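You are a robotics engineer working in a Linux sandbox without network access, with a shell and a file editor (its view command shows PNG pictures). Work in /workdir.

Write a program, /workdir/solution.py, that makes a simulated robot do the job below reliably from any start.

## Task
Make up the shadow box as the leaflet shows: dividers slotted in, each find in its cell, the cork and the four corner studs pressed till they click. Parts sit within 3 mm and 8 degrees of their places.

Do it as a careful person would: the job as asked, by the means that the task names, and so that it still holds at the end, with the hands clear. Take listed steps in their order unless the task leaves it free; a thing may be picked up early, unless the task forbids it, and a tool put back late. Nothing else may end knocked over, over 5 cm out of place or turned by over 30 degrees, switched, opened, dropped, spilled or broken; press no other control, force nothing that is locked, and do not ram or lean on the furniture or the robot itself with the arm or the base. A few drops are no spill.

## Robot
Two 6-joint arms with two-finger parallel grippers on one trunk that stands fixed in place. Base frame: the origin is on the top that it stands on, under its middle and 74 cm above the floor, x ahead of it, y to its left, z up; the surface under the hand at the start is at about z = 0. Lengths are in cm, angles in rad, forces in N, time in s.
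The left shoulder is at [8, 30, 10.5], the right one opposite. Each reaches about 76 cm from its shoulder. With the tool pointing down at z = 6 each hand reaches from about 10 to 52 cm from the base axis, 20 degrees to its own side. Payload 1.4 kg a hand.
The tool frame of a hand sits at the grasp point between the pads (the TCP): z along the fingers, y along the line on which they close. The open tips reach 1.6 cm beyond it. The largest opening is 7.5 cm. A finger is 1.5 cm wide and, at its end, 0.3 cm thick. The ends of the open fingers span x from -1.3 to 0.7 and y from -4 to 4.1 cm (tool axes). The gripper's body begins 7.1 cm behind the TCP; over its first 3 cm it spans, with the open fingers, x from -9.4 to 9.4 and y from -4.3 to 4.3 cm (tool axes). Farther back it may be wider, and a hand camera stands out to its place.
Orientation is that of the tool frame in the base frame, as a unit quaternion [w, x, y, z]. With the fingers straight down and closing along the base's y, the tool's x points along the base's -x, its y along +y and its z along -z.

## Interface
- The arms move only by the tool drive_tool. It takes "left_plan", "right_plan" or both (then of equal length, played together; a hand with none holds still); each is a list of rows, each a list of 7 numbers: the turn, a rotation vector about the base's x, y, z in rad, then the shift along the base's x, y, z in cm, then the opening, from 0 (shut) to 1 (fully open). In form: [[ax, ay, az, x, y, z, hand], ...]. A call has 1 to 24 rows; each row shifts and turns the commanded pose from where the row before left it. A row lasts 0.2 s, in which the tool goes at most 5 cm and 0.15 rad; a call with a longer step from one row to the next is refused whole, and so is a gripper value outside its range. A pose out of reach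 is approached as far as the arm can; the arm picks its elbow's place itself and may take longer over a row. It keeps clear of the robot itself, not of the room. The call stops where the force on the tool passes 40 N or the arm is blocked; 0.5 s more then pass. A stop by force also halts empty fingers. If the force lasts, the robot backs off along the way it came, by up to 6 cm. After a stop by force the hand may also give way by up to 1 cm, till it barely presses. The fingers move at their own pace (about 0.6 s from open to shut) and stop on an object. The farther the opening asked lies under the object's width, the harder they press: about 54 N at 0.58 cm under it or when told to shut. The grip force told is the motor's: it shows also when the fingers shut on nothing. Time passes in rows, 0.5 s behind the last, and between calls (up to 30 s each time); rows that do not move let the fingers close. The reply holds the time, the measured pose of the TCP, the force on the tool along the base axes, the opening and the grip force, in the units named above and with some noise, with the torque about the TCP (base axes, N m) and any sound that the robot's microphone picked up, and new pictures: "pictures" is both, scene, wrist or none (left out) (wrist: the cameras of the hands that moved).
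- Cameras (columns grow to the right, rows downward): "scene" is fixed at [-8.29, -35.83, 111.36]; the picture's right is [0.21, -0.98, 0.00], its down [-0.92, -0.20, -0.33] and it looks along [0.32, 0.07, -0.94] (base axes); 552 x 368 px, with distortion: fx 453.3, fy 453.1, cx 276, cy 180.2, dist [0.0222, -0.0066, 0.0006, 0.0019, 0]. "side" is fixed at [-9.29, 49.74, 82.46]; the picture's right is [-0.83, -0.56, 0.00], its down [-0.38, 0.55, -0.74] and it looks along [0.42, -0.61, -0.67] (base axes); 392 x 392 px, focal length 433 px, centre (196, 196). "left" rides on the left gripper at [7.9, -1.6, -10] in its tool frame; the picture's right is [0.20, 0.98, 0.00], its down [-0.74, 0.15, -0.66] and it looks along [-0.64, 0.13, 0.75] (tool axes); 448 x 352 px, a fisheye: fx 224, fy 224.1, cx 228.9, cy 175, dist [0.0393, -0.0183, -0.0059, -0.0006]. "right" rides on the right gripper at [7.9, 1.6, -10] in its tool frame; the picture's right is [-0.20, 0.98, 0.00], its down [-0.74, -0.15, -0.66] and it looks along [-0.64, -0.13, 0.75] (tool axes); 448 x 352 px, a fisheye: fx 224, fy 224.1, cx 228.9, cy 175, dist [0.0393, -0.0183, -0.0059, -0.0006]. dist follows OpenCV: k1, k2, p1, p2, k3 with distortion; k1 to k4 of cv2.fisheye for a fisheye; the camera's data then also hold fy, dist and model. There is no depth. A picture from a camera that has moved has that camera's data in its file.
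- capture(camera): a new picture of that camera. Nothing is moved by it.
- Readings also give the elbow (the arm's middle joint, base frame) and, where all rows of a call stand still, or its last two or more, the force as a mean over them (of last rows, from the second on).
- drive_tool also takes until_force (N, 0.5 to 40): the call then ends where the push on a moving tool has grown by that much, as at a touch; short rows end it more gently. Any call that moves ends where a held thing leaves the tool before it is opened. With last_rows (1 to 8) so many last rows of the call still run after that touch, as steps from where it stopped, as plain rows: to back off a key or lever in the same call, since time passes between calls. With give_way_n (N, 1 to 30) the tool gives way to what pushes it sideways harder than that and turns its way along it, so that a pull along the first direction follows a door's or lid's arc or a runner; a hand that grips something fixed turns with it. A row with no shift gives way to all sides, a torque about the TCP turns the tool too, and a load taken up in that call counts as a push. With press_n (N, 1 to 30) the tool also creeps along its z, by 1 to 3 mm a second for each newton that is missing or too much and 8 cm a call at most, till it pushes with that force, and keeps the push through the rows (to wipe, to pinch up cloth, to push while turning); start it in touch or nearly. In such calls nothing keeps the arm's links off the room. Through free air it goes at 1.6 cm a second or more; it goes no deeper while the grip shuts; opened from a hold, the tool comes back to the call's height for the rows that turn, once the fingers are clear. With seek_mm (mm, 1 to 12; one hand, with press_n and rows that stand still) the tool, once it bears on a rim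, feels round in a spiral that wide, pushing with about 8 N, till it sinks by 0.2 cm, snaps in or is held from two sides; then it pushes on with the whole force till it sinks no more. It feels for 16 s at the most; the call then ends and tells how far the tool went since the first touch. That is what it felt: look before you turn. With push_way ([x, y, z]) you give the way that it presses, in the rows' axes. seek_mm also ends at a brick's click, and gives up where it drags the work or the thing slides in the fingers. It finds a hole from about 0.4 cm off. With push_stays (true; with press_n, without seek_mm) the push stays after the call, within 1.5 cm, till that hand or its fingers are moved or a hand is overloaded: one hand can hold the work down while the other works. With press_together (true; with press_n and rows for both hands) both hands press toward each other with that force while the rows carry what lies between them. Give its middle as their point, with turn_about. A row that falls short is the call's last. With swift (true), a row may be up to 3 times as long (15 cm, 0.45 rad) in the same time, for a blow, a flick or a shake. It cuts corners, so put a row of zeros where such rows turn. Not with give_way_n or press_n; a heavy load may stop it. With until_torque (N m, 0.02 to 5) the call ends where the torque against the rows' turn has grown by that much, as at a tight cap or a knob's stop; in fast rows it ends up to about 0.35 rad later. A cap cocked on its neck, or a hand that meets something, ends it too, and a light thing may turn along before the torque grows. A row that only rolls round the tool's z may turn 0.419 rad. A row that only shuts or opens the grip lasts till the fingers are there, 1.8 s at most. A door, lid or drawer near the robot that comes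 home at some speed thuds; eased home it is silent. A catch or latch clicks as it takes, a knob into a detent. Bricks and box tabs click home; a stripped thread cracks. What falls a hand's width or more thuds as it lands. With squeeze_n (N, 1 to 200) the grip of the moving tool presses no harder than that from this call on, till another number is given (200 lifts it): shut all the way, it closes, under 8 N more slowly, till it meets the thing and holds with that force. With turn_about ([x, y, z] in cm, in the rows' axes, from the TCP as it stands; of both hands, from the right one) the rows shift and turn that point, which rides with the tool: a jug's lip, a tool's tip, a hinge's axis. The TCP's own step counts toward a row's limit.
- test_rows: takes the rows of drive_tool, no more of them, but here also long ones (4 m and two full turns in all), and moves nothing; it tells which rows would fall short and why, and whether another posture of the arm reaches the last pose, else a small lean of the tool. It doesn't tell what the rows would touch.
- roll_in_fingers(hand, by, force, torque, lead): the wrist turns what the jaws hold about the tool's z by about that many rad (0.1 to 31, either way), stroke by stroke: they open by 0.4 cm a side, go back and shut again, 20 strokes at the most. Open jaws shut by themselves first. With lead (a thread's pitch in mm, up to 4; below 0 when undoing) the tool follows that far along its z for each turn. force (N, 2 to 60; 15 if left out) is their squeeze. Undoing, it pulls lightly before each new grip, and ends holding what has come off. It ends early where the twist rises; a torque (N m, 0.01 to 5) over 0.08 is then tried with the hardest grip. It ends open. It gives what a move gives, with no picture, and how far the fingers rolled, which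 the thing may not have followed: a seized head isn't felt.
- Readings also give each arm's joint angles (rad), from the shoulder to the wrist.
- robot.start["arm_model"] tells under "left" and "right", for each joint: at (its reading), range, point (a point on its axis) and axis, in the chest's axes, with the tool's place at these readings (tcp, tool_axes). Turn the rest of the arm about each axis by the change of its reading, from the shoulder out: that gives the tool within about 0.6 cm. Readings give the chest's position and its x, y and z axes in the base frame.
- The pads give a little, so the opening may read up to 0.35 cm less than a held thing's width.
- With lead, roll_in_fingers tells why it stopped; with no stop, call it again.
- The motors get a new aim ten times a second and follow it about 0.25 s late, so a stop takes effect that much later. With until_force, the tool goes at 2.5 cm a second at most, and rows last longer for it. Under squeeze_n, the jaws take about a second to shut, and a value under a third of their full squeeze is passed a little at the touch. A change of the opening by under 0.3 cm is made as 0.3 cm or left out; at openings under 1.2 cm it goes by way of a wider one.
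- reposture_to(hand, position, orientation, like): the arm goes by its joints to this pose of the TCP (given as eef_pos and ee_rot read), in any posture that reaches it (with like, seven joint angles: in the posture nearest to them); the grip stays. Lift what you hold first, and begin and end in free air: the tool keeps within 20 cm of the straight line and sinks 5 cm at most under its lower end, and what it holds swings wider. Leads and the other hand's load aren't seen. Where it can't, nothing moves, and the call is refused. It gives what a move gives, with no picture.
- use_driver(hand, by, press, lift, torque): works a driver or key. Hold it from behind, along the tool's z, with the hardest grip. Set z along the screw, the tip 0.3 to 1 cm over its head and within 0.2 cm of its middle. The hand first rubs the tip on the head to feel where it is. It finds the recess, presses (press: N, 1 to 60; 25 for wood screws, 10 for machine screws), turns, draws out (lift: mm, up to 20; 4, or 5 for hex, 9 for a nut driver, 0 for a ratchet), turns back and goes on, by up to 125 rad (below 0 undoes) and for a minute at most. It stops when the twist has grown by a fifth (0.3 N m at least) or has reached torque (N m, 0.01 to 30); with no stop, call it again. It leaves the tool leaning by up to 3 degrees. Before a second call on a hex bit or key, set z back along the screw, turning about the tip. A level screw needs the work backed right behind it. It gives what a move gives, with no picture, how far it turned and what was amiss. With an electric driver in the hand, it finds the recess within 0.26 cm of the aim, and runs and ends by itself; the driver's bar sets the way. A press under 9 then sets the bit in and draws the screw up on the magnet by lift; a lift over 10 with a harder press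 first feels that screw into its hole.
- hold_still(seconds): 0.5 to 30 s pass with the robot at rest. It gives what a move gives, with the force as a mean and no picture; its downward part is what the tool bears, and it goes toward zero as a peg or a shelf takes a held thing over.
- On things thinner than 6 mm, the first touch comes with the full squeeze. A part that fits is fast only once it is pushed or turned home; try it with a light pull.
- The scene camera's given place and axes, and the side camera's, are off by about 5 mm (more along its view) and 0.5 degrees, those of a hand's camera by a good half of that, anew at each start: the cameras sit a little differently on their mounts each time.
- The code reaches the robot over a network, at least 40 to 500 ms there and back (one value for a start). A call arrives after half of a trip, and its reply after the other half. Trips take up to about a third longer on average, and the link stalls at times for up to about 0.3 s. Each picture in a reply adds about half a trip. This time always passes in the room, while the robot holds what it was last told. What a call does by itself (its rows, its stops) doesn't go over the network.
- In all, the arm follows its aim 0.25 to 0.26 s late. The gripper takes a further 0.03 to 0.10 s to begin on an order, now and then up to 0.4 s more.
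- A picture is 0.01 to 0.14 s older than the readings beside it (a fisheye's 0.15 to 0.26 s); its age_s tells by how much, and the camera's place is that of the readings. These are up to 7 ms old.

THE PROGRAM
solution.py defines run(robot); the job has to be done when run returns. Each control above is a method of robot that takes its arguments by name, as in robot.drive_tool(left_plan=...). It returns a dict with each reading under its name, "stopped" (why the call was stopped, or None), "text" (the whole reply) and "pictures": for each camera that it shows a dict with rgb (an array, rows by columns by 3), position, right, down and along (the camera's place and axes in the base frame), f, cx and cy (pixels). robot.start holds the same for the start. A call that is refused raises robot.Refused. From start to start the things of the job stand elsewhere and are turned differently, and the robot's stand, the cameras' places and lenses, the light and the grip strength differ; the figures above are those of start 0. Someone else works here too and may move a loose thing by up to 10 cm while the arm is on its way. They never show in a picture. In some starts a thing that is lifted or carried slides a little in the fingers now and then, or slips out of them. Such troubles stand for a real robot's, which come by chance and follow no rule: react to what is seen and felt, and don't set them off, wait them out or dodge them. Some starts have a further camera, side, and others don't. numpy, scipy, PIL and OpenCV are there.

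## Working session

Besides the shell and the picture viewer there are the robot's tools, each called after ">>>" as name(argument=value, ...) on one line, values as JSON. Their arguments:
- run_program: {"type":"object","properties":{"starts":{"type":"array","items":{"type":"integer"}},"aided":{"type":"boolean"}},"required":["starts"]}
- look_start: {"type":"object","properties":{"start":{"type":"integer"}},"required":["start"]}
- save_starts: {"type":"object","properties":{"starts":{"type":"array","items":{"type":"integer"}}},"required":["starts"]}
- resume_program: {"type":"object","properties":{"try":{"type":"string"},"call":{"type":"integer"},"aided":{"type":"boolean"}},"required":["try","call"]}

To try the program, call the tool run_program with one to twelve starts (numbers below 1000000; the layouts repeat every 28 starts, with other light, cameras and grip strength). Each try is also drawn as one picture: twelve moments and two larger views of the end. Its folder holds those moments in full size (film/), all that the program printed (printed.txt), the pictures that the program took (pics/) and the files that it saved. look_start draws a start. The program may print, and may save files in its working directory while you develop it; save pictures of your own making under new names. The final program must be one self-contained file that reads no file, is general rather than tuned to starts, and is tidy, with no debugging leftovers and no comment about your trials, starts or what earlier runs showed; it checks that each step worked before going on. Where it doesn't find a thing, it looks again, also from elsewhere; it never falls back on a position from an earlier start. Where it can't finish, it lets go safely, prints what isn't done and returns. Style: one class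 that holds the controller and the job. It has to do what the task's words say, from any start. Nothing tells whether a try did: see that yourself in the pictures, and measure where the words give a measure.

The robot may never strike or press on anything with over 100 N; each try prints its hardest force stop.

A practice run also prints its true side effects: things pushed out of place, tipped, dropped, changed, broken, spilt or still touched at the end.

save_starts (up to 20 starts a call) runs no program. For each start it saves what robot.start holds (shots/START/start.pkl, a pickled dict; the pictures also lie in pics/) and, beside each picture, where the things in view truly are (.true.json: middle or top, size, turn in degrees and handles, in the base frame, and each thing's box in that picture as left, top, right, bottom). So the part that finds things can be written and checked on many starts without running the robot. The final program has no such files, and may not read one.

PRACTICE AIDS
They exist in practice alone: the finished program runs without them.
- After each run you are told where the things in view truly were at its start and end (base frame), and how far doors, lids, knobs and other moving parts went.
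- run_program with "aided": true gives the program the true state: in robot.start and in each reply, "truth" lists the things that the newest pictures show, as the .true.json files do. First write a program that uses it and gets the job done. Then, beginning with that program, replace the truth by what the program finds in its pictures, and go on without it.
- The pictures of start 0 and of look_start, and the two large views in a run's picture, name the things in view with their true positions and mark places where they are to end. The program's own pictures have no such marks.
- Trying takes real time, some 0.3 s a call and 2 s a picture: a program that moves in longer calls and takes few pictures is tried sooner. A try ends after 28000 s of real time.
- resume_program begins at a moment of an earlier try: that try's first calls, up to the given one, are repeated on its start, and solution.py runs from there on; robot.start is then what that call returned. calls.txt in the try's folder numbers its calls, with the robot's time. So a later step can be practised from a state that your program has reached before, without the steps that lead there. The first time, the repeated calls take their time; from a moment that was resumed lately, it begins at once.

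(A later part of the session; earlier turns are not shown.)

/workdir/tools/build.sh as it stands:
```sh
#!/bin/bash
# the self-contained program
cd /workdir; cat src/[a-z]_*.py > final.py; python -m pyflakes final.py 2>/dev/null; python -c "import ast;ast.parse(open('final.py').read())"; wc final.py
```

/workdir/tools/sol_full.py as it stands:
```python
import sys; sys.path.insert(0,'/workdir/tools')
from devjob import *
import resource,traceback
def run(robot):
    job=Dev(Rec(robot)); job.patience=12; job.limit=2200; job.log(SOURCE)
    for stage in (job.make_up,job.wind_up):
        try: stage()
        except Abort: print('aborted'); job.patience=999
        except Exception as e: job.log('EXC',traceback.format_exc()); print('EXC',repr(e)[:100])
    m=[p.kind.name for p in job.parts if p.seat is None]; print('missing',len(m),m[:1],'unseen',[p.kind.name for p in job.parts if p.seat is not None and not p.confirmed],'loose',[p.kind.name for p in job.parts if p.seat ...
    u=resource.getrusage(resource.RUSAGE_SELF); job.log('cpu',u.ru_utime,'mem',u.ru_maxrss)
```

```bash
cd /workdir && cat src/q_put.py
```

```text
    # ---- putting in

    def match_held(self, view, spread, steps):
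        """The held part's best fit in a picture, starting from each [shift, turn] about the spot where it is pinched."""
        held, kind = self.held, self.held.part.kind
        eye = inverse(self.mount(held.hand))
        expected, tool = eye @ held.pose, inverse(held.pose)
        brightness = np.median(sample(view.image, project(view.lens, apply(expected, kind.face))[None]))
        bare = Record(image=view.image * np.float32(np.clip(60 / (brightness + 1), 1, 3)), tones=view.tones, lens=view.lens,
                      clear=np.full_like(view.clear, 255))
        fingers = [(fingers_model(held.width - 0.1), eye)]
        pinch = flat_pose(*apply(tool, (0, 0, 1))[:2], np.arctan2(-tool[0, 1], tool[1, 1]), kind.band[1] - 0.4)

        def moved(step):
            return nudged(pinch, step) @ inverse(pinch)

        _, J = linearised(lambda step: offset(np.eye(4), moved(step)), np.zeros(6))
        spread = J @ np.diag(np.array(spread) ** 2) @ J.T
        fits = [fit(bare, kind.solid, expected, spread, (2.5, 2, 1.5, 1.5), expected @ moved(step), fingers) for step in steps]
        for found in fits:
            found.shift = norm(offset(expected @ pinch, found.pose @ pinch)[:3])
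            found.merit = found.share * (0.4 + 0.6 * looks_like(kind, bare, found.pose)) - 0.1 * found.shift
        return max(fits, key=lambda each: each.merit)

    def fit_held(self, view):
        """Correct the held part's pose in the tool's axes by a picture, also where it has slid in the fingers."""
        held, kind = self.held, self.held.part.kind
        yaw = 0.01 if kind.period == np.pi else 0.04 if kind.period else 1e-4
        found = self.match_held(view, [0.2, 0.03, 0.01, 0.006, 0.012, yaw], [(x, 0, 0, 0, 0, 0) for x in np.linspace(-0.5, 0.5, 9)])
        if found.shift > 0.22 or found.merit < 0.6:
            steps = [(x, 0, z, 0, pitch / max(1, kind.radius), 0)
                     for x in np.linspace(-0.9, 0.9, 7) for z in (0.3, 0.1, -0.1, -0.35, -0.6) for pitch in (-0.3, 0, 0.3)]
            slid = self.match_held(view, [0.4, 0.03, 0.3, 0.01, 0.15, yaw], steps)
            if slid.merit > max(0.6, found.merit + (0.15 if found.shift < 0.22 else -0.05)) and max(slid.shift, found.shift) > 0.22:
                found, held.doubt = slid, 0.3
        if found.merit > min(0.6, 0.35 + found.shift / 3):
            held.pose = self.mount(held.hand) @ found.pose
            if kind.pressed and found.shift > 0.6:
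                held.taps = len(TAPS)  # too near the pads' edge to be pressed; it has to be taken anew

    def sight_box(self, view):
        """The box's pose as this picture shows it, even if it was moved; None where it doesn't show."""
        def fitted(shift, turn):
            others = [(part.kind.solid, inverse(view.camera) @ part.pose) for part in self.parts
                      if part.seat is None and part.pose is not None and shift < 1]
            if self.held:
                others.append((self.held.part.kind.solid, inverse(self.mount(view.hand)) @ self.held.pose))
            self.covariance[BOX_STATE, BOX_STATE] += np.diag([shift, shift, turn, 0]) ** 2
            return self.fit_box(view, others)

        found = fitted(0.05, 0.003)
        if found.share < 0.76:
            covariance = self.covariance.copy()
            elsewhere = fitted(4, 0.1)
            if elsewhere.good and elsewhere.share > found.share + 0.08:
                self.learn([elsewhere.clue])
                view.camera = self.camera(view.hand, view.q)
                found = fitted(0.2, 0.02)
            else:
                self.covariance = covariance
        if not found.good:
            return None
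        self.learn([found.clue])
        view.camera = self.camera(view.hand, view.q)
        return view.camera @ found.pose

    def find_box_again(self, hand):
        """Look for the box from other places. Tells whether it was found."""
        for q in self.box_views(hand, 4):
            view = self.look_from(hand, q)
            if view and self.sight_box(view) is not None:
                return True
        return False

    def stance_with_load(self, where):
        """The best way for the hand to stand with the held part at this pose, or None."""
        return self.stance(self.held.hand, self.held.part, where, Record(width=self.held.width, pose=inverse(self.held.pose)))

    def deliver(self, goal):
        """Carry the held part to its goal in the box, put it in and let go. Tells whether it is in."""
        held, hand, kind = self.held, self.held.hand, self.held.part.kind
        for _ in range(8):
            expected = self.box()
            stance = self.stance_with_load(expected @ goal) if self.holding() and held.taps < len(TAPS) else None
            if stance is None:
                return False
            view = self.hover(hand, stance)
            if view is None or not self.holding():
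                continue
            held.seat, held.opening, held.box = goal @ stance.spin, stance.opening, self.sight_box(view)
            if held.box is None and not self.find_box_again(hand):
                return False
            if held.box is not None and norm(offset(expected @ held.seat, self.box() @ held.seat)[:2]) < 1.5:
                self.fit_held(view)
                if self.insert() or self.clicked:
                    self.let_go(stance.opening)
                    held.part.seat, held.part.home = goal, bool(self.clicked) or not kind.pressed
                    return True
                self.ease(hand)
                self.rise(hand)
                if kind.racked:
                    self.square_up()
                if norm(offset(expected, self.box())[:2]) > 1.5:
                    held.taps = 0
                elif not kind.racked or held.taps > 2:
                    self.shun(hand, stance, 2)
                    return False
        return False

    def tool_at(self, height, aside=(0, 0)):
        """The tool's pose with the held part this high over its seat, and aside of it along the fingers' width and across."""
        T = self.held.box @ self.held.seat @ inverse(self.held.pose)
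        return shifted(T, apply(flat_pose(0, 0, yaw_of(T)), (*aside, height)))

    def miss(self):
        """How far the held part lies from its seat, in the seat's axes."""
        return offset(self.held.box @ self.held.seat, self.tool(self.held.hand) @ self.held.pose)

    def look_closely(self):
        """Measure the box and the held part anew. Returns how much that changes the tool's goal."""
        view, before = self.look(self.held.hand), self.tool_at(0)
        self.held.box = self.sight_box(view)
        if self.held.box is None or not self.holding():
            return np.inf
        self.fit_held(view)
        return norm(offset(before, self.tool_at(0))[:3])

    def lower_to(self, height, aside):
        return self.glide(self.held.hand, self.tool_at(max(height - self.held.doubt, -0.45), aside), step=0.3, still=1)

    def insert(self):
        """Let the held part down into its seat, tapping round it where it doesn't go in. Tells whether it is in."""
        held, hand, kind = self.held, self.held.hand, self.held.part.kind
        depth, lever = kind.entry - held.seat[2, 3], kind.radius * kind.racked
        for _ in range(3):
            change = self.look_closely() if self.settle(hand, self.tool_at(depth + 0.45 + held.doubt), 0.3, lever) else np.inf
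            if change > 1.5:
                return False
            if change < 0.3:
                break
        shallow = depth < 0.3  # only sight tells whether a part is in so shallow a seat
        entered = depth - (0.33 if kind.racked else 0.28 if kind.pressed else min(0.15, depth / 2))
        while held.taps < len(TAPS):
            aside, slack, went_in = TAPS[held.taps], 0.015 * held.taps, False
            held.taps += 1
            if not (self.settle(hand, self.tool_at(depth + 0.3 + held.doubt, aside), kind.play, lever)
                    and self.lower_to(depth - 0.75, aside)):
                return False
            if kind.racked and (self.miss()[2] > depth - 0.55 or self.reply[hand + "_force"][2] > 3):
                self.lower_to(depth - 0.4, aside)
                self.wiggle(0.25 + slack)
                self.lower_to(depth - 0.75, aside)
            elif (slack or shallow) and self.miss()[2] > entered and not self.clicked:
                self.wiggle(0.25 + slack)
            touch, excess = self.tool(hand), self.miss()[2] - entered - slack
            if excess > (0.35 if shallow else 0.18 if kind.pressed else 0) and not self.clicked:
                self.bear_on(self.miss()[2] - depth)
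            elif kind.pressed:
                self.press(touch)
                if self.clicked is not None:
                    return self.fasten(touch)
                went_in = excess < 0 and self.miss()[2] > -0.6
            else:
                went_in = self.work_in(aside, 0.2 + slack + held.doubt + 0.25 * shallow, min(0.5, depth / 4))
                if kind.racked or (went_in and not shallow):
                    return went_in
                self.ease(hand)
            if self.look_closely() > 1.5:
                return False
            if went_in and norm(self.miss()[:2]) < (0.5 if kind.pressed else 0.14 + slack):
                return not kind.pressed or self.fasten(touch)
        return False

    def work_in(self, aside, enough, enough_if_firm):
        """Push the held part down till it stops, and wiggle it where that is too soon. Tells whether it got low enough."""
        for push in (3, 5, 7):
            before = np.inf
            while 0.05 < self.miss()[2] < before - 0.45:
                before = self.miss()[2]
                if not self.glide(self.held.hand, self.tool_at(max(before - 0.8, -0.45), aside), push, step=0.5, still=1):
                    return False
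            stop = self.miss()[2]
            if stop > enough and push < 7:
                self.wiggle(0.3)
            if self.miss()[2] < enough or (push == 3 and stop - 0.07 < self.miss()[2] < enough_if_firm):
                return True
        return False

    def wiggle(self, radius):
        """Circle the held part round where it is aimed at, and turn it to and fro unless it is round."""
        hand, twist = self.held.hand, 0.06 * radius * (self.held.part.kind.period > 1)
        centre, place = self.aim[hand], pose(self.aim[hand][:3, 3])
        circling = [place @ flat_pose(radius * np.cos(angle), radius * np.sin(angle), twist * np.sin(1.5 * angle)) @ inverse(place) @ centre
                    for angle in np.linspace(0, 4 * np.pi, 19)]
        self.drive(hand, [*circling, centre], still=1)

    def bear_on(self, excess):
        """Correct a slid part's pose along the camera's line of sight, as it touches what it seems to lie above by excess."""
        held = self.held
        if abs(excess) < 3 * held.doubt:
            sight = (inverse(held.pose) @ self.mount(held.hand))[:3, 3]
            held.pose, held.doubt = held.pose @ pose(-excess * sight / sight[2]), 0.0

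    def press(self, touch):
        """Press the held part on from the tool's pose at the first touch, harder and harder till it clicks, then only lightly."""
        hand, T = self.held.hand, raised(touch, -0.3)
        for push in (6, 12, 18, 21.5, 25, 29):
            if self.clicked or not self.glide(hand, T, push, step=0.6, still=1):
                break
        self.glide(hand, T, 1, step=0.8)

    def fasten(self, touch):
        """Open the fingers round a pressed part; while it isn't home then, grip it anew where it stands and press again."""
        hand = self.held.hand
        for higher in (0.1, 0.2, 0.0, None):
            self.drive(hand, grip=self.held.opening, still=2)
            if self.clicked or higher is None or not self.settle(hand, raised(touch, higher), 0.1, upright=1):
                return True
            self.drive(hand, grip=0, still=2)
            self.press(raised(touch, higher))

    def ease(self, hand):
        """Take back the push on the tool."""
        self.glide(hand, self.tool(hand), step=1.5)

    def let_go(self, opening):
        """Ease the push, open the fingers and leave upward. Returns where the part was left."""
        hand = self.held.hand
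        self.ease(hand)
        where = self.tool(hand) @ self.held.pose
        self.drive(hand, grip=opening, still=1)
        self.held = None
        self.rise(hand, step=1.0, still=1, picture=True)
        return where

    def over_table(self, target=None):
        """Take the held part over the target, then over one free spot after another. Yields its pose there, the stance and a view."""
        held, hand = self.held, self.held.hand
        spots, here = self.free_spots(held.part), self.tool(hand) @ held.pose
        strain = (norm(spots - SHOULDER[hand][:2], axis=1) - 33) ** 2 / 4 + norm(spots - here[:2, 3], axis=1)
        turns = np.arange(0, held.part.kind.period + 0.01, np.pi / 4)
        for where in [target] * (target is not None) + [flat_pose(*spots[i], yaw) for i in np.argsort(strain)[:40:2] for yaw in turns]:
            stance = self.stance_with_load(where)
            view = stance and self.hover(hand, stance)
            if not self.holding():
                return
            if view:
                yield where @ stance.spin, stance, view

    def square_up(self):
        """Press the held divider on the table, which turns it back where it has pivoted in the fingers, and feel how high it is held."""
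        hand = self.held.hand
        for where, _, _ in self.over_table():
            T = where @ inverse(self.held.pose)
            pressed = self.settle(hand, raised(T, 2.0), 0.3) and self.glide(hand, T, 13, step=0.4, still=2)
            self.ease(hand)
            height = self.feel_table(hand, T) if pressed else None
            self.rise(hand)
            if height is not None:
                self.held.doubt = 0.4
                return self.bear_on(height)

    def set_down(self, target=None):
        """Set the held part down on the table, at the target or else at a free spot. Tells whether it stands there."""
        held, hand = self.held, self.held.hand
        for where, stance, view in self.over_table(target):
            self.fit_held(view)
            if self.feel_table(hand, where @ inverse(held.pose)) is not None:
                held.part.pose = levelled(self.let_go(stance.opening))
                return True
            self.rise(hand)
        return False
```

```bash
cd /workdir && cat src/r_work.py && cat tools/devjob.py
```

```text
    # ---- the job

    def check_seat(self, part, view, box):
        """Whether a picture, in which the box has this pose, shows a part in its seat."""
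        kind, expected = part.kind, inverse(view.camera) @ box @ part.seat
        spread = [0.2, 0.2, 0.05, 0.03, 0.03, 0.1 if kind.period else 1e-4]
        found = fit(view, kind.solid, expected, spread, (4, 3, 2, 1.5), others=self.others_in(view, part))
        miss = offset(expected, found.pose)
        return found.share * (0.5 + 0.5 * looks_like(kind, view, found.pose)) > 0.55 and norm(miss[:2]) < 0.27 and abs(miss[5]) < 0.13

    def inspect(self, parts, hand):
        """Check by sight that parts sit in their seats, from several places if need be.

        A part that shows on the table instead counts as loose again.
        """
        def outlooks():
            yield self.look(hand)
            for side in (hand, OTHER[hand]):
                self.park(OTHER[side])
                yield from filter(None, (self.look_from(side, q, FULL_OPENING) for q in self.box_views(side, 4)))

        views = []
        for view in outlooks():
            views.append(view)
            box = self.sight_box(view)
            for part in parts:
                part.confirmed = box is not None and self.check_seat(part, view, box)
            parts = [part for part in parts if not part.confirmed]
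            if not parts:
                break
        for part in parts:
            seat, part.seat = part.seat, None
            if self.search([part], views, self.box() @ seat) < FOUND + 0.1:
                part.pose, part.seat = None, seat

    def install(self, kind):
        """Put all parts of a kind in their seats. Tells whether they are."""
        for _ in range(4 + 3 * len(kind.goals)):
            parts = [part for part in self.parts if part.kind is kind and part.seat is None]
            if not parts:
                return True
            plan = self.approach([part for part in parts if part.pose is not None])
            if plan is None:
                for part in parts:
                    part.pose = None
                self.shunned.clear()
                self.look_everywhere()
            elif self.pick_up(plan):
                if plan.seat is None:
                    self.set_down(plan.target)
                elif self.deliver(plan.seat):
                    self.inspect([plan.part], plan.hand)
            if self.held and self.holding() and not self.set_down() and self.holding():
                return False
            if self.held:
                self.lose()
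        return all(part.seat is not None for part in self.parts if part.kind is kind)

    def make_up(self):
        """Take the leaflet's steps in their order, as far as they work, and look the result over."""
        self.survey()
        for _ in range(2):
            if not all(self.install(kind) for kind in KINDS):
                return
            uppermost = {part.seat[:2].tobytes(): part for part in self.parts}
            self.inspect(list(uppermost.values()), min(HANDS, key=lambda hand: self.reading(hand)[2, 3]))
            if all(part.seat is not None for part in self.parts):
                return

    def wind_up(self):
        """Lower what is still held till it rests, let go of it, and take the hands away."""
        if self.held:
            hand = self.held.hand
            for _ in range(40):
                before = self.tool(hand)
                if not self.glide(hand, raised(before, -0.8), step=0.4, still=1) or self.tool(hand)[2, 3] > before[2, 3] - 0.2:
                    break
            self.let_go(self.held.width + 1.5)
        for hand in sorted(HANDS, key=lambda side: self.reading(side)[2, 3]) if self.table is not None else ():
            self.rise(hand)
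            self.park(hand)

    def report(self):
        missing = [part.kind.name for part in self.parts if part.seat is None]
        unseen = [part.kind.name for part in self.parts if part.seat is not None and not part.confirmed]
        loose = [part.kind.name for part in self.parts if part.seat is not None and not part.home]
        for names, fault in ((missing, "Not done, not in the box:"), (unseen, "Put in, but not seen to sit right:"),
                             (loose, "Put on, but not heard to click:")):
            if names:
                print(fault, ", ".join(names))
        if not (missing or unseen or loose):
            print("The shadow box is made up.")


def run(robot):
    job = ShadowBoxJob(robot)
    for stage in (job.make_up, job.wind_up):
        try:
            stage()
        except (robot.Refused, ArithmeticError, LookupError, TypeError, ValueError) as error:
            print("Had to stop:", repr(error))
    job.report()
# logging subclass for practice runs
from dev import *
def f(a,n=2): return '['+' '.join(f'%.{n}f'%x for x in np.ravel(a))+']'
class Dev(ShadowBoxJob):
    target=None
    def log(s,*a):
        with open('log.txt','a') as o: print(f"#{s.robot.n} t{s.reply['time']:.0f}",*a,file=o)
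    def snap(s,name):
        d={k:v for k,v in s.__dict__.items() if k not in('robot','views','reply','lastbox','stances')}
        d['parts']=[Record(**{**vars(p),'kind':Record(name=p.kind.name)}) for p in s.parts]
        if s.held: d['held']=Record(**{**vars(s.held),'part':[i for i,p in enumerate(s.parts) if p is s.held.part][0]})
        pickle.dump(d,open(f'snap_{s.robot.n}_{name}.pkl','wb'))
    def drive(s,hand,*a,**k):
        ok=super().drive(hand,*a,**k)
        extra=[l for l in s.reply['text'].split('\n') if not l.startswith(('left_','right_','chest','time','left joints','right joints','stops so far'))]
        if not ok or extra: s.log('drive',ok,s.reply['stopped'],extra)
        return ok
    def ms(s,hand):
        if not(s.held and s.target is not None and s.seen is not None): return ''
        T=s.tool(hand); P=T@s.held.pose; G=s.seen@s.target; d=flat_pose(0,0,-yaw_of(T))[:3,:3]@(P[:3,3]-G[:3,3])
        return 'miss '+f(d)+' %.0f'%(offset(G,P)[5]*1e3)
    def settle(s,hand,T,tol,*a,**k):
        n=s.robot.n; ok=super().settle(hand,T,tol,*a,**k); h=s.tool(hand)
        s.log(' settle',ok,'n',s.robot.n-n,'err',f(h[:3,3]-T[:3,3]),s.ms(hand)); return ok
    def glide(s,hand,T,push=0,**k):
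        ok=super().glide(hand,T,push,**k); s.log(' glide',sys._getframe(1).f_code.co_name,push or '','err',f(s.tool(hand)[:3,3]-T[:3,3]),'F',f(s.reply[hand+'_force'],0),s.ms(hand)); return ok
    def calibrate(s,close):
        ok=super().calibrate(close); s.log('calibrate',ok,len(close),f(s.state[BOX_STATE])); return ok
    def take_stock(s,views):
        super().take_stock(views); s.log('STOCK missing',[p.kind.name for p in s.parts if s.place_of(p) is None]); s.snap('stock')
    def plan_for(s,parts):
        p=super().plan_for(parts); s.snap('plan')
        s.log('PLAN',*( (p.part.kind.name,p.hand,'lean %.0f'%(np.arcsin(norm(p.grip[:2,2]))/DEG),'hold %.1f'%apply(inverse(p.pick.spin)@p.grip,(0,0,1.2))[0] if p.part.kind.racked else '','cost %.1f'%p.cost,'w%.1f/%.1f lead %.0f gap %.1f'%(p.width,p.pick.opening,norm(p.pick.lift[:2]),min(guard_gap(q,p.pick.opening) for q in p.pick.ends)),'from',f(p.part.pose[:2,3],0),'to',f(p.target[:2,3],0),'relay' if p.seat is None else '') if p else [None])); return p
    def measure(s,part,view,where,*a,**k):
        r=super().measure(part,view,where,*a,**k)
        if sys._getframe(1).f_code.co_name in('sight','pick_up'): s.log(' measure',part.kind.name,'%.2f'%r.rating,f(offset(where,r.place)[[0,1,2,5]]))
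        return r
    def feel_table(s,hand,T):
        h=super().feel_table(hand,T); s.log(' table',h and round(h,2)); return h
    def close_on(s,plan,where):
        ok=super().close_on(plan,where); s.log(' close',ok,s.reply[plan.hand+'_opening'],s.reply[plan.hand+'_finger_force'],f(offset(inverse(plan.grip),s.held.pose)[:3]) if ok else ''); s.snap('close'); return ok
    def match_held(s,*a):
        r=super().match_held(*a); s.merits.append(r.merit); return r
    def fit_held(s,view):
        s.merits=[]; b=s.held.pose; ok=super().fit_held(view); s.log(' held merit',' '.join('%.2f'%m for m in s.merits),f(s.held.pose[:3,3]-b[:3,3]),f(offset(b,s.held.pose)[3:]*1e3,0),'SLID' if s.held.doubt else '',s.ms(view.hand))
        s.pic(view,'held',[(s.held.part.kind.solid,inverse(s.mount(view.hand))@s.held.pose,())]); return ok
    def bear_on(s,e):
        super().bear_on(e); s.log(' BLOCKED excess %.2f'%e,s.ms(s.held.hand))
    def fit_box(s,view,others=(),**k):
        r=super().fit_box(view,others,**k)
        if sys._getframe(1).f_code.co_name=='fitted':
            o=offset(s.box(),s.camera(view.hand,view.q)@r.pose); s.log(' box share %.2f n %d'%(r.share,r.count),f(o[:3]),f(o[3:]*1e3,0)); s.lastbox=(s.filled_box(),r.pose,others)
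        return r
    def sight_box(s,view):
        s.seen=super().sight_box(view); return s.seen
    def pic(s,view,name,items):
        with open('fits.pkl','ab') as o: pickle.dump((s.robot.n,name,view.hand,view.gripper,items+[getattr(s,'lastbox',None)]),o)
    def check_seat(s,part,view,box):
        kind, expected = part.kind, inverse(view.camera) @ box @ part.seat
        c=fit(view, kind.solid, expected, [0.2, 0.2, 0.05, 0.03, 0.03, 0.1 if kind.period else 1e-4], (4, 3, 2, 1.5), others=s.others_in(view, part)); m=offset(expected,c.pose)
        ok=super().check_seat(part,view,box)
        s.log('SEATED' if ok else 'UNSEEN',part.kind.name,'rating %.2f share %.2f n %d'%(c.share*(.5+.5*looks_like(kind,view,c.pose)),c.share,c.count),f(m[:3]),f(m[3:]*1e3,0))
        s.pic(view,'seated',[(part.kind.solid,c.pose,())])
        return ok
    def inspect(s,parts,hand):
        if len(parts)>1: s.log('FINAL'); s.snap('final')
        super().inspect(parts,hand)
        for p in parts:
            if not p.confirmed: s.log('MISPLACED',p.kind.name,p.pose is not None and f(p.pose[:3,3]))
    def wiggle(s,r):
        super().wiggle(r); s.log(' WIGGLE',sys._getframe(1).f_code.co_name,s.ms(s.held.hand))
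    def insert(s):
        s.target=s.held.seat; ok=super().insert(); s.log('insert',ok,s.ms(s.held.hand)); s.target=None; return ok
    def pick_up(s,plan):
        ok=super().pick_up(plan); s.log('pick',ok); return ok
for _n in 'lose look_again look_everywhere set_down square_up find_box_again deliver fasten'.split():
    def _w(s,*a,_n=_n,**k):
        if _n not in('deliver','fasten'): s.log(_n.upper())
        r=getattr(ShadowBoxJob,_n)(s,*a,**k)
        if _n!='deliver' or not r: s.log(' ',_n,'->',r,s.clicked if _n=='fasten' else '')
        return r
    setattr(Dev,_n,_w)
class Abort(Exception): pass
_old=Dev.log
def _log(s,*a):
    _old(s,*a)
    if a and a[0] in ('LOSE','LOOK_EVERYWHERE','SET_DOWN','LOOK_AGAIN','FIND_BOX_AGAIN','SQUARE_UP'):
        s.troubles=getattr(s,'troubles',0)+1
        if s.troubles>getattr(s,'patience',99): raise Abort()
    if a and str(a[0]).startswith('PLAN') and s.reply['time']>getattr(s,'limit',1e9): raise Abort()
Dev.log=_log
```

```bash
cd /workdir && sed -i 's/for higher in (0.1, 0.2, 0.0, None):/for higher in (0.2, 0.3, 0.1, None):/' src/q_put.py && cat tools/dev.py | head -30 && bash tools/build.sh && cp tools/sol_full.py solution.py && cat src/m_job.py
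```

```text
# dev helpers: recording robot wrapper and replay
from lib import *
class Rec:
    """wraps the robot, logs calls and replies (with pictures) to calls.pkl"""
    def __init__(s,robot):
        s.r=robot; s.Refused=robot.Refused; s.f=open('calls.pkl','wb'); s.start=robot.start; s.n=0; s.truth={}
        pickle.dump(('start',{},robot.start),s.f); s.f.flush()
    def __getattr__(s,name):
        def call(**k):
            r=getattr(s.r,name)(**k); s.n+=1; pickle.dump((name,k,r),s.f); s.f.flush(); return r
        return call
def calls(path):
    f=open(path,'rb'); out=[]
    while True:
        try: out.append(pickle.load(f))
        except (EOFError,pickle.UnpicklingError): return out
class Fake:
    """kinematic stand-in that returns the start pictures"""
    class Refused(Exception): pass
    def __init__(s,n):
        s.start=pickle.load(open(f'/workdir/shots/{n}/start.pkl','rb')); s.pics=dict(s.start['pictures']); s.d=dict(s.start); s.t=0
        s.T={h:pose_from_reading(s.d[h+'_eef_pos'],s.d[h+'_ee_rot']) for h in HANDS}
    def drive_tool(s,pictures=None,**k):
        from scipy.spatial.transform import Rotation as R
        for h in HANDS:
            for r in k.get(h+'_plan',[]):
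                assert norm(r[:3])<=.15 and norm(r[3:6])<=5
                T=s.T[h].copy(); T[:3,:3]=pose(turn=r[:3])[:3,:3]@T[:3,:3]; T[:3,3]+=r[3:6]; s.T[h]=T; s.t+=.2
                if joint_margin(joints_for(h,T))<0: print('LIMIT',h,joints_for(h,T))
            s.d[h+'_eef_pos']=s.T[h][:3,3].tolist(); s.d[h+'_ee_rot']=np.roll(R.from_matrix(s.T[h][:3,:3]).as_quat(),1).tolist()
  2097  14732 114640 final.py
# ------------------------------------------------------------------------------------ the controller

# The calibration state: per arm ten joint errors and the camera's [shift, turn] on its mount; then the box.
ERRORS = {"left": slice(0, 10), "right": slice(16, 26)}
MOUNT = {"left": slice(10, 16), "right": slice(26, 32)}
BOX_STATE = slice(32, 36)  # x, y, yaw, z
STATE_SPREAD = np.array(([0.03] * 6 + [0.015] * 4 + [0.2, 0.2, 0.45] + [0.005] * 3) * 2 + [1.5, 1.5, 0.06, 0.05])
ARM_NOISE = np.array([0.05] * 3 + [0.003] * 3)  # what the arm's model leaves unexplained, at the tool
CLEAR_HEIGHT = 5.2  # above everything that lies on the table
PARKED_HEIGHT = 40  # the least height of a parked tool
CARRY_HEIGHT = 5.9  # of a carried part's bottom
TAPS = [(0, 0), (0, 0), (0.07, 0), (-0.07, 0), (0, 0.07), (0, -0.07), (0.14, 0), (-0.14, 0), (0.09, 0.09), (-0.09, -0.09),
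        (0.09, -0.09), (-0.09, 0.09)]  # where to try a seat, along the fingers' width and across it
BERTH = np.array([0, 2.0, 0, 0, 0])  # the clearances wanted on the way; the leaflet slides off at a touch
LEAST_ROOM = np.array([0.2, -2.8, -4.0, 0.2, 0.2])  # the clearances of a stance where there is no better one
UNREACHABLE = 100  # the cost of a stance that can't be taken
GLIMPSED, FOUND = 0.3, 0.5  # the least ratings of a part seen from afar and from near by


def cheapest(plans):
    return min(filter(None, plans), key=lambda plan: plan.cost, default=None)


class ShadowBoxJob:
    """Controls the two arms and does the job."""

    def __init__(self, robot):
        self.robot, self.reply = robot, robot.start
        self.aim = {hand: self.reading(hand) for hand in HANDS}
        self.grip = {hand: min(FULL_OPENING, self.reply[hand + "_opening"]) for hand in HANDS}
        self.state, self.covariance = np.zeros(len(STATE_SPREAD)), np.diag(STATE_SPREAD ** 2)
        self.lag = {hand: np.zeros(6) for hand in HANDS}  # how far the joints come to rest short of their aim
        self.held = None  # the part in the fingers, its hand and its pose in the tool's axes
        self.clicked = None  # whether the part taken last has clicked home or popped off again; None before either
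        self.lenses = {hand: lens_of(self.reply["pictures"][hand]) for hand in HANDS}
        self.views = []  # the latest pictures of all the table
        self.parts = [Record(kind=kind, pose=None, seat=None, confirmed=False, home=False) for kind in KINDS for _ in kind.goals]
        self.shunned = []  # (hand, joint angles, price) of stances that didn't work
        self.stances = {}  # those worked out for the plan in the making
        self.mirages = []  # (kind, spot) where a part seemed to be and wasn't
        self.leaflet = self.table = self.rack = None

    # ---- where things are

    def reading(self, hand):
        return pose_from_reading(self.reply[hand + "_eef_pos"], self.reply[hand + "_ee_rot"])

    def angles(self, hand):
        """The joint angles by the motors, worked out from the finer reading of the tool's pose."""
        q = joints_for(hand, self.reading(hand))
        return np.delete(self.reply[hand + "_joint angles"], 2) if q is None else q

    def links(self, hand, q=None, state=None):
        q, state = self.angles(hand) if q is None else q, self.state if state is None else state
        return forward(hand, q + joint_errors(state[ERRORS[hand]], q))

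    def tool(self, hand, q=None, state=None):
        """The true pose of the tool."""
        return self.links(hand, q, state)[3]

    def mount(self, hand, state=None):
        """The camera's pose in the tool's axes."""
        return nudged(CAMERA[hand], (self.state if state is None else state)[MOUNT[hand]])

    def camera(self, hand, q=None, state=None):
        return self.tool(hand, q, state) @ self.mount(hand, state)

    def box(self, state=None):
        return flat_pose(*(self.state if state is None else state)[BOX_STATE])

    def filled_box(self):
        contents = [(part.kind.solid, part.seat) for part in self.parts if part.seat is not None]
        return model(BOX.cones, BOX.blocks, [BOX.lines], contents=contents)

    def angles_for(self, hand, T):
        """The motor angles that truly bring the tool to this pose, or None."""
        q = joints_for(hand, T)
        if q is None:
            return None
        errors = self.state[ERRORS[hand]]
        return q - joint_errors(errors, q - joint_errors(errors, q))

    def place_of(self, part):
        """Where a part stands, loose or in the box; None while it is held or not found."""
        return part.pose if part.seat is None else self.box() @ part.seat

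    def in_box(self, where):
        return (abs(offset(self.box(), where)[:2]) < (BOX_LENGTH, BOX_WIDTH)).all()

    def obstacles(self, but=None):
        """The models and poses of what lies on the table."""
        found = [(BOX, self.box()), (RACK, self.rack), (FEET, np.eye(4))]
        found += [(part.kind.solid, self.place_of(part)) for part in self.parts if part is not but]
        return [(solid, where) for solid, where in found if where is not None]

    def gap_to_things(self, points, but=None):
        """Each point's distance from the nearest thing on the table, up to a few cm."""
        gaps = np.full(len(points), 6.0)
        for solid, where in self.obstacles(but):
            local = apply(inverse(where), points)
            if norm(local, axis=1).min() < solid.reach + 6:
                gaps = np.minimum(gaps, distance_to(solid, local))
        return gaps

    def clearances(self, hand, q, other_q=None, loaded=True):
        """The arm's least distances from the robot's body, the leaflet, the table's edge, the other arm and things below."""
        links = self.links(hand, q)
        arm = link_spheres(links)
        spheres = np.vstack([arm, finger_spheres(links)])
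        low = arm[arm[:, 2] - arm[:, 3] < CLEAR_HEIGHT]
        body = (body_gaps(links) + 2 * (np.arange(len(FIXED_SPHERES) + 5) >= len(FIXED_SPHERES))).min()
        if loaded and self.held and self.held.hand == hand:
            load = apply(links[3] @ self.held.pose, np.c_[np.linspace(-1, 1, 7) * self.held.part.kind.radius, np.zeros((7, 2))])
            spheres = np.vstack([spheres, np.c_[load + (0, 0, 1), np.ones(7)]])
            low = np.vstack([low, np.c_[load, np.full(7, 0.6)][load[:, 2] < CLEAR_HEIGHT]])
            body = min(body, sphere_gaps(spheres[-7:], FIXED_SPHERES).min())
        centres, radii = spheres[:, :3], spheres[:, 3]
        return np.array([body, (leaflet_gap(apply(inverse(self.leaflet), centres)) - radii).min() - 1.6,
                         ((self.table[:, 2] - centres[:, :2] @ self.table[:, :2].T).min(1) - radii).min(),
                         sphere_gaps(spheres, link_spheres(self.links(OTHER[hand], other_q))).min() - 1,
                         (np.minimum(low[:, 2], self.gap_to_things(low[:, :3])) - low[:, 3]).min() if len(low) else 6])

    # ---- moving

    def rows_through(self, hand, poses, step=4.9, turn_step=0.148):
        """The rows that lead from the hand's aim through these poses of its readings, and its aims before and after each.

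        The rows are rounded as the robot takes them, each making up for the one before.
        """
        rows, aims = [], [self.aim[hand]]
        for T in poses:
            count = int(max(norm(turn_of(T @ inverse(aims[-1]))) / turn_step, norm(T[:3, 3] - aims[-1][:3, 3]) / step)) + 1
            for left in range(count, 0, -1):
                aim = aims[-1]
                turn, shift = (turn_of(T @ inverse(aim)) / left).round(4), ((T[:3, 3] - aim[:3, 3]) / left).round(2)
                rows.append([*turn.tolist(), *shift.tolist(), self.grip[hand] / FULL_OPENING])
                aims.append(pose(aim[:3, 3] + shift, turn) @ shifted(aim, -aim[:3, 3]))
        return rows, aims

    def drive(self, hand, poses=(), grip=None, still=0, step=4.9, picture=False, **options):
        """Command the tool through these poses of its readings, at most step a row. Tells whether all rows ran."""
        self.grip[hand] = self.grip[hand] if grip is None else float(np.clip(grip, 0, FULL_OPENING))
        rows, aims = self.rows_through(hand, poses, step)
        rows += [[0.0] * 6 + [self.grip[hand] / FULL_OPENING]] * max(still, not rows)
        for first in range(0, len(rows), 24):
            shown = {"pictures": "wrist"} if picture and first + 24 >= len(rows) else {}
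            self.reply = self.robot.drive_tool(**{hand + "_plan": rows[first:first + 24]}, **shown, **options)
            for sound in re.findall(r"\b(snap|pop)\b", self.reply["text"]):
                self.clicked = sound == "snap"
            short = re.search(r"out of reach\D*(\d+)", self.reply["text"])
            if self.reply["stopped"] or short:
                by_rows = step < 1 and not self.reply["stopped"]
                self.aim[hand] = aims[:first + int(short[1])][-1] if by_rows else self.reading(hand)
                return False
        self.aim[hand] = aims[-1]
        return True

    def in_reach(self, hand, path):
        """Whether the robot would take the arm through these joint angles."""
        some = [path[i] for i in np.unique(np.linspace(0, len(path) - 1, 24).round().astype(int))]
        rows, _ = self.rows_through(hand, [forward(hand, q)[3] for q in some], np.inf, np.inf)
        return "fall short" not in self.robot.test_rows(**{hand + "_plan": rows})["text"]

    def leg(self, hand, start, goal):
        """Joint angles, one set a row, that lead from start to goal with the tool's height changing evenly."""
        ends = [forward(hand, q)[3] for q in (start, goal)]
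        probes = [forward(hand, start + (goal - start) * share)[3] for share in np.linspace(0, 1, 7)]
        steps = np.array([offset(a, b) for a, b in zip(probes, probes[1:])])
        count = int(6 * max(norm(steps[:, :3], axis=1).max() / 4, norm(steps[:, 3:], axis=1).max() / 0.14)) + 1
        shares = np.clip((np.arange(count + 1) + 0.5) / count, 0, 1)
        path = []
        for share in shares[:-1]:
            q = start + (goal - start) * share
            T = forward(hand, q)[3]
            dip = ends[0][2, 3] + (ends[1][2, 3] - ends[0][2, 3]) * share - T[2, 3]
            lifted = joints_for(hand, raised(T, dip)) if dip > 0 and T[2, 3] < 16 else q
            path.append(lifted if joint_margin(lifted) > 0.01 else q)
        return path + [goal]

    def route(self, hand, start, goal, onward):
        """A clear path between two sets of joint angles, drawn in toward the shoulder where need be, or None."""
        def drawn_in(q, roll):
            return np.array([q[0], -0.12, 1.85, 1.41, np.pi / 2, roll])

        def is_clear(q, berth):
            """Whether the arm is no nearer to anything than it has to be at the ends."""
            place = forward(hand, q)[3][:3, 3]
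            needed = np.min([berth, *[gaps + 0.15 * berth * norm(place - end) for gaps, end in ends]], 0)
            return (self.clearances(hand, q) > needed - 0.3).all()

        ends = [(self.clearances(hand, q), forward(hand, q)[3][:3, 3]) for q in (start, goal)]
        middle = (start + goal) / 2
        detours = ([], [drawn_in(middle, middle[5])], [drawn_in(start, start[5])], [drawn_in(goal, goal[5])],
                   [drawn_in(start, start[5]), drawn_in(goal, goal[5])],
                   [np.r_[start[0], 0.1, 1.6, 1.2, np.pi / 2, start[5]], np.r_[goal[0], 0.1, 1.6, 1.2, np.pi / 2, goal[5]]])
        for berth in (BERTH, 0 * BERTH):
            for stops in detours:
                corners = [start, *stops, goal]
                path = [q for a, b in zip(corners, corners[1:]) for q in self.leg(hand, a, b)]
                if all(is_clear(q, berth) for q in path) and self.in_reach(hand, [*path, *onward]):
                    return path
        return None

    def travel(self, hand, goal, onward=(), grip=None, **options):
        """Take the arm through free air to these joint angles, if it can go on to those onward. Tells whether it got there."""
        if grip is not None and grip < self.grip[hand] - 0.3:
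            self.drive(hand, grip=grip)
        path = self.route(hand, self.angles(hand), goal, onward)
        return path is not None and self.drive(hand, [forward(hand, q)[3] for q in path], grip, **options)

    def park(self, hand):
        """Fold the arm up out of the other's way."""
        if self.reading(hand)[2, 3] > PARKED_HEIGHT:
            return True
        return any(self.clearances(hand, q).min() > 0 and self.travel(hand, q)
                   for q in (PARKED + [azimuth, 0, 0, 0, 0, 0] for azimuth in (-0.3, 0, 0.4, -0.8)))

    def give(self, hand, q):
        """How far each joint gives way to a newton that pushes the fingertips up."""
        _, slope = linearised(lambda angles: apply(self.tool(hand, angles), (0, 0, TIP))[2:], q)
        return slope[0] / JOINT_STIFFNESS

    def glide(self, hand, T, push=0.0, **options):
        """Move straight to a true pose of the tool, allowing for the joints' lag, and aim beyond it to push down there."""
        q = self.angles_for(hand, T)
        return q is not None and self.drive(hand, [forward(hand, q + self.lag[hand] - push * self.give(hand, q))[3]], **options)

    def settle(self, hand, T, tolerance, lever=0.0, upright=0.6, run_up=0.8):
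        """Bring the tool to a true pose within tolerance, also at lever from it; a miss in height counts by upright.

        The joints' friction leaves them short by an amount that depends on their way, so each try comes down
        on the pose in the same way, with every joint moving, and corrects the aim by what the last one missed.
        """
        goal, above = self.angles_for(hand, T), self.angles_for(hand, raised(T, run_up))
        if goal is None or above is None:
            return False
        way = np.where(above - goal < -0.003, -1, 1) * np.maximum(abs(above - goal), 0.014)
        for attempt in range(5):
            aim = goal + self.lag[hand]
            if not self.drive(hand, [forward(hand, aim + way * share)[3] for share in (1, 1, 0.45, 0)], still=2):
                if self.reply["stopped"]:
                    return False
                self.drive(hand, [forward(hand, aim)[3]], still=2)
                return norm(offset(T, self.tool(hand))[:3]) < 0.5 + tolerance
            here = self.tool(hand)
            miss = norm([*(here[:3, 3] - T[:3, 3]) * (1, 1, upright), lever * turn_of(here @ inverse(T))[2]])
            if self.reply[hand + "_force"][2] > 10 and miss > tolerance:
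                break
            self.lag[hand] = np.clip(self.lag[hand] + (goal - self.angles(hand)) * (0.7 if attempt > 1 else 1), -0.03, 0.03)
            if miss < (tolerance * (1 + attempt / 4) if attempt < 4 else 0.5 + tolerance):
                return True
        self.lag[hand] = np.zeros(6)
        return False

    # ---- looking

    def view_of(self, name, picture):
        """A picture with what is needed to measure in it."""
        hand = name if name in HANDS else None
        view = Record(hand=hand, image=picture["rgb"].astype(np.float32), lens=lens_of(picture), gripper=None)
        view.tones = colours(view.image)
        if hand:
            view.q = self.angles(hand)
            view.camera = self.camera(hand)
            view.gripper = inverse(self.mount(hand)), self.reply[hand + "_opening"]
        else:
            view.camera = pose_from_axes(picture["position"], [picture[axis] for axis in ("right", "down", "along")])
        arms = [link_spheres(self.links(side))[~HAND_SPHERES | (side != hand)] for side in HANDS]
        view.clear = clear_pixels(view.lens, view.camera, np.vstack([FIXED_SPHERES, *arms]), view.gripper)
        return view

    def look(self, name):
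        """A new picture, or the one that came with the last move."""
        pictures = self.reply.get("pictures") or {}
        picture = pictures.pop(name, None) or self.robot.capture(camera=name)["pictures"][name]
        return self.view_of(name, picture)

    def look_from(self, hand, q, grip=None, onward=()):
        """A picture from these joint angles, or None. At rest in free air, an aim that has strayed is set right."""
        if not self.travel(hand, q, onward, grip=grip, still=2, picture=True):
            return None
        strayed = offset(self.aim[hand], self.reading(hand))
        if norm(strayed[:3]) > 0.8 or norm(strayed[3:]) > 0.04:
            self.aim[hand] = self.reading(hand)
        return self.look(hand)

    def viewpoints(self, hand, heights):
        """Joint angles all round the arm from which its camera looks down on the table."""
        found = []
        side = -1 if hand == "left" else 1
        for azimuth in np.arange(-90, 106, 15) * DEG * side:
            for radius in (22, 29, 36, 42):
                place = SHOULDER[hand][:2] + radius * np.array([np.cos(azimuth), np.sin(azimuth)])
                for yaw, lean in ((0, 0), (-50, -10), (50, -10), (-95, -20), (95, -20)):
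                    options = (self.angles_for(hand, tool_pose((*place, z), azimuth + yaw * DEG, lean * DEG)) for z in heights)
                    q = next((q for q in options if joint_margin(q) > 0.07), None)
                    if q is not None and self.clearances(hand, q).min() > 1.6 and guard_gap(q, FULL_OPENING) > 1:
                        found.append(q)
        return found

    def shows(self, camera, view, points):
        """How well a camera at this pose, masked like the view, shows each point: 0 (not) to 1 (near, from above)."""
        local = apply(inverse(camera), points)
        distance = norm(local, axis=1)
        visible = sample(view.clear, project(view.lens, local)[None])[0] > 200
        return visible * np.clip((camera[2, 3] / distance - 0.5) * 4, 0, 1) * np.clip((55 - distance) / 15, 0, 1)

    def blank_view(self, hand, opening=FULL_OPENING):
        """The lens of a hand's camera and what the gripper leaves of its picture."""
        lens = self.lenses[hand]
        return Record(lens=lens, clear=clear_pixels(lens, np.eye(4), np.empty((0, 4)), (inverse(self.mount(hand)), opening)))

    def sweep(self, centre=None):
        """Picture all the table that the arms reach, or the part of it round a place. Returns the views."""
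        spots = GRID[::3, ::3].reshape(-1, 2)
        spots = np.c_[spots, np.zeros(len(spots))]
        nearest = np.min([norm(spots[:, :2] - SHOULDER[hand][:2], axis=1) for hand in HANDS], 0)
        behind = apply(inverse(self.leaflet), spots)
        spots = spots[(nearest > 8) & (nearest < 64) & (spots[:, 0] > -4) & (behind[:, 0] < np.where(abs(behind[:, 1]) < 21, 0, 14))
                      & ((self.table[:, 2] - spots[:, :2] @ self.table[:, :2].T).min(1) > 5)]
        if centre is not None:
            spots = spots[norm(spots[:, :2] - centre[:2, 3], axis=1) < 14]
        options = []
        for hand in HANDS:
            blank = self.blank_view(hand)
            options += [(hand, q, self.shows(self.camera(hand, q), blank, spots)) for q in self.viewpoints(hand, (14.5, 13, 11))]
        wanted, chosen = np.ones(len(spots)), []
        while options and len(chosen) < 14:
            best = max(options, key=lambda option: option[2] @ wanted)
            if best[2] @ wanted < min(10, len(spots) / 20):
                break
            chosen.append(best)
            wanted *= 1 - 0.9 * best[2]
        lower_first = sorted(HANDS, key=lambda hand: self.reading(hand)[2, 3] > PARKED_HEIGHT)
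        return [view for hand in lower_first for view in self.tour(hand, [q for side, q, _ in chosen if side == hand])]

    def tour(self, hand, stops):
        """Pictures from each of these joint angles, the nearest first."""
        views, stops = [], list(stops)
        if stops:
            self.park(OTHER[hand])
        while stops:
            stops.sort(key=lambda q: norm(q - self.angles(hand)))
            views.append(self.look_from(hand, stops.pop(0), FULL_OPENING))
        return [view for view in views if view]

    # ---- calibration

    def learn(self, clues):
        self.state, self.covariance = estimate(self.state, self.covariance, clues, self.state)

    def finger_clue(self, hand):
        """Where the camera sits on its mount, from the open fingers, which stand still in its pictures."""
        views = [view for view in self.views if view.hand == hand and view.gripper[1] > FULL_OPENING - 0.1]
        image = np.median([view.image for view in views], 0)
        steady = Record(image=image, lens=views[0].lens, clear=np.full(image.shape[:2], 255, np.uint8))
        found = fit(steady, OPEN_FINGERS, inverse(CAMERA[hand]), [0.3] * 3 + [0.005] * 3, (8, 6, 4, 3, 2, 1.5))
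        trust = found.information * (found.share > 0.6)
        return lambda state: offset(found.pose, inverse(self.mount(hand, state))), trust

    def fit_box(self, view, others=(), flipped=False):
        """Fit the box in a hand's picture. The result also holds the clue that this gives on the state."""
        def expected(state):
            return inverse(self.camera(view.hand, view.q, state)) @ self.box(state)

        guess = expected(self.state)
        _, J = linearised(lambda state: offset(guess, expected(state)), self.state)
        from_tool = inverse(self.tool(view.hand, view.q)) @ self.box()
        _, K = linearised(lambda step: offset(from_tool, nudged(np.eye(4), step) @ from_tool), np.zeros(6))
        noise = K @ np.diag(ARM_NOISE ** 2) @ K.T
        spread = J @ self.covariance @ J.T + noise
        doubt = np.sqrt(np.trace(spread[:3, :3]) + 100 * np.trace(spread[3:, 3:]))
        guess, fits = guess @ flat_pose(0, 0, np.pi * flipped), []
        solid = self.filled_box()
        draws = np.random.default_rng(0).multivariate_normal(np.zeros(6), spread, int(6 * np.sqrt(spread[2, 2]))) * 1.3
        for step in [np.zeros(6), *draws, *-draws]:
            starts = scan(view, solid, nudged(guess, step), min(11, 2 * doubt), np.arange(-10, 11, 2.5) * DEG, 0.4) if doubt > 0.5 else []
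            fits += [fit(view, solid, guess, spread * 4, (8, 8, 6, 6, 5, 4, 3, 2, 1.5), start, others)
                     for start in starts[:2 if fits else 1 + round(doubt)] or [guess]]
            found = max(fits, key=lambda each: each.count * each.share)
            if found.share > 0.55 or doubt < 1.5:
                break
        trust = np.linalg.inv(np.linalg.inv(found.information + 1e-3 * np.eye(6)) * 4 + noise)
        found.clue = lambda state: offset(found.pose, expected(state)), trust
        found.good = found.share > 0.55 and found.count > 70
        return found

    def box_views(self, hand, count):
        """Joint angles, unlike each other, from which the hand's camera sees much of the box."""
        points = apply(self.box(), CELL_POINTS)
        blank = self.blank_view(hand)
        options = [(self.shows(camera, blank, points).mean() * min(1.0, 26 / norm(camera[:3, 3] - points.mean(0))), q)
                   for q in self.viewpoints(hand, (9, 7.5)) for camera in [self.camera(hand, q)]]
        chosen = []
        while options and len(chosen) < count:
            chosen.append(max(options, key=lambda o: o[0] * min([1.5] + [norm(o[1] - q) for q in chosen]) ** 0.5)[1])
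        return chosen

    def calibrate(self, close):
        """Work out each arm's errors and the box's pose from pictures of the fingers and of the box, close ones first.

        Tells whether the box stood still from the first close view to the last and both hands saw it well.
        """
        box = find_box(close)
        mean, covariance = np.r_[np.zeros(BOX_STATE.start), box[:2, 3], yaw_of(box), 0], np.diag(STATE_SPREAD ** 2)
        fingers = [self.finger_clue(hand) for hand in HANDS]
        self.state, self.covariance = estimate(mean, covariance, fingers, mean)
        if sum(self.fit_box(view, flipped=True).count - self.fit_box(view).count for view in self.best_of_box(close)[:4]) > 0:
            mean[BOX_STATE][2] += np.pi
            self.state[BOX_STATE][2] += np.pi
        clues = {}
        for view in self.best_of_box(close) * 2 + self.best_of_box([view for view in self.views if view.hand]):
            found = None if id(view) in clues else self.fit_box(view)
            if found and found.good and (any(view is each for each in close) or surprise(found.clue, self.state) < 150):
                clues[id(view)] = found.clue
                self.state, self.covariance = estimate(mean, covariance, fingers + list(clues.values()), self.state)
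        for view in self.views:
            if view.hand:
                view.camera = self.camera(view.hand, view.q)
        agreeing = [id(view) in clues and surprise(clues[id(view)], self.state) < 60 for view in close]
        return agreeing[0] and agreeing[-1] and {view.hand for view, good in zip(close, agreeing) if good} == set(HANDS)

    def best_of_box(self, views):
        """The views that show a fair part of the box, the best first."""
        points = apply(self.box(), CELL_POINTS)
        rated = [(self.shows(view.camera, view, points).mean(), view) for view in views]
        return [view for share, view in sorted(rated, key=lambda pair: -pair[0]) if share > 0.2]

    def map_room(self):
        self.leaflet = find_leaflet(self.views)
        self.table = table_edge(self.views)

    def survey(self):
        """Find the leaflet, the table, the box and the parts, and calibrate both arms."""
        self.views = [self.look(name) for name in list(self.reply["pictures"])]
        self.map_room()
        box = find_box(self.views)
        self.state[BOX_STATE] = *box[:2, 3], yaw_of(box), 0
        self.views += self.sweep()
        box = find_box(self.views)
        self.state[BOX_STATE] = *box[:2, 3], yaw_of(box), 0
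        for _ in range(3):
            right, left = (self.box_views(hand, 4) for hand in ("right", "left"))
            close = self.tour("right", right[:1]) + self.tour("right", right[1:]) + self.tour("left", left) + self.tour("right", right[:1])
            self.views += close
            if self.calibrate(close):
                break
        self.map_room()
        self.views = [view for view in self.views if view.hand]
        self.rack = find_rack(self.views, self.open_table(GRID, 4))
        self.take_stock(self.views)
```

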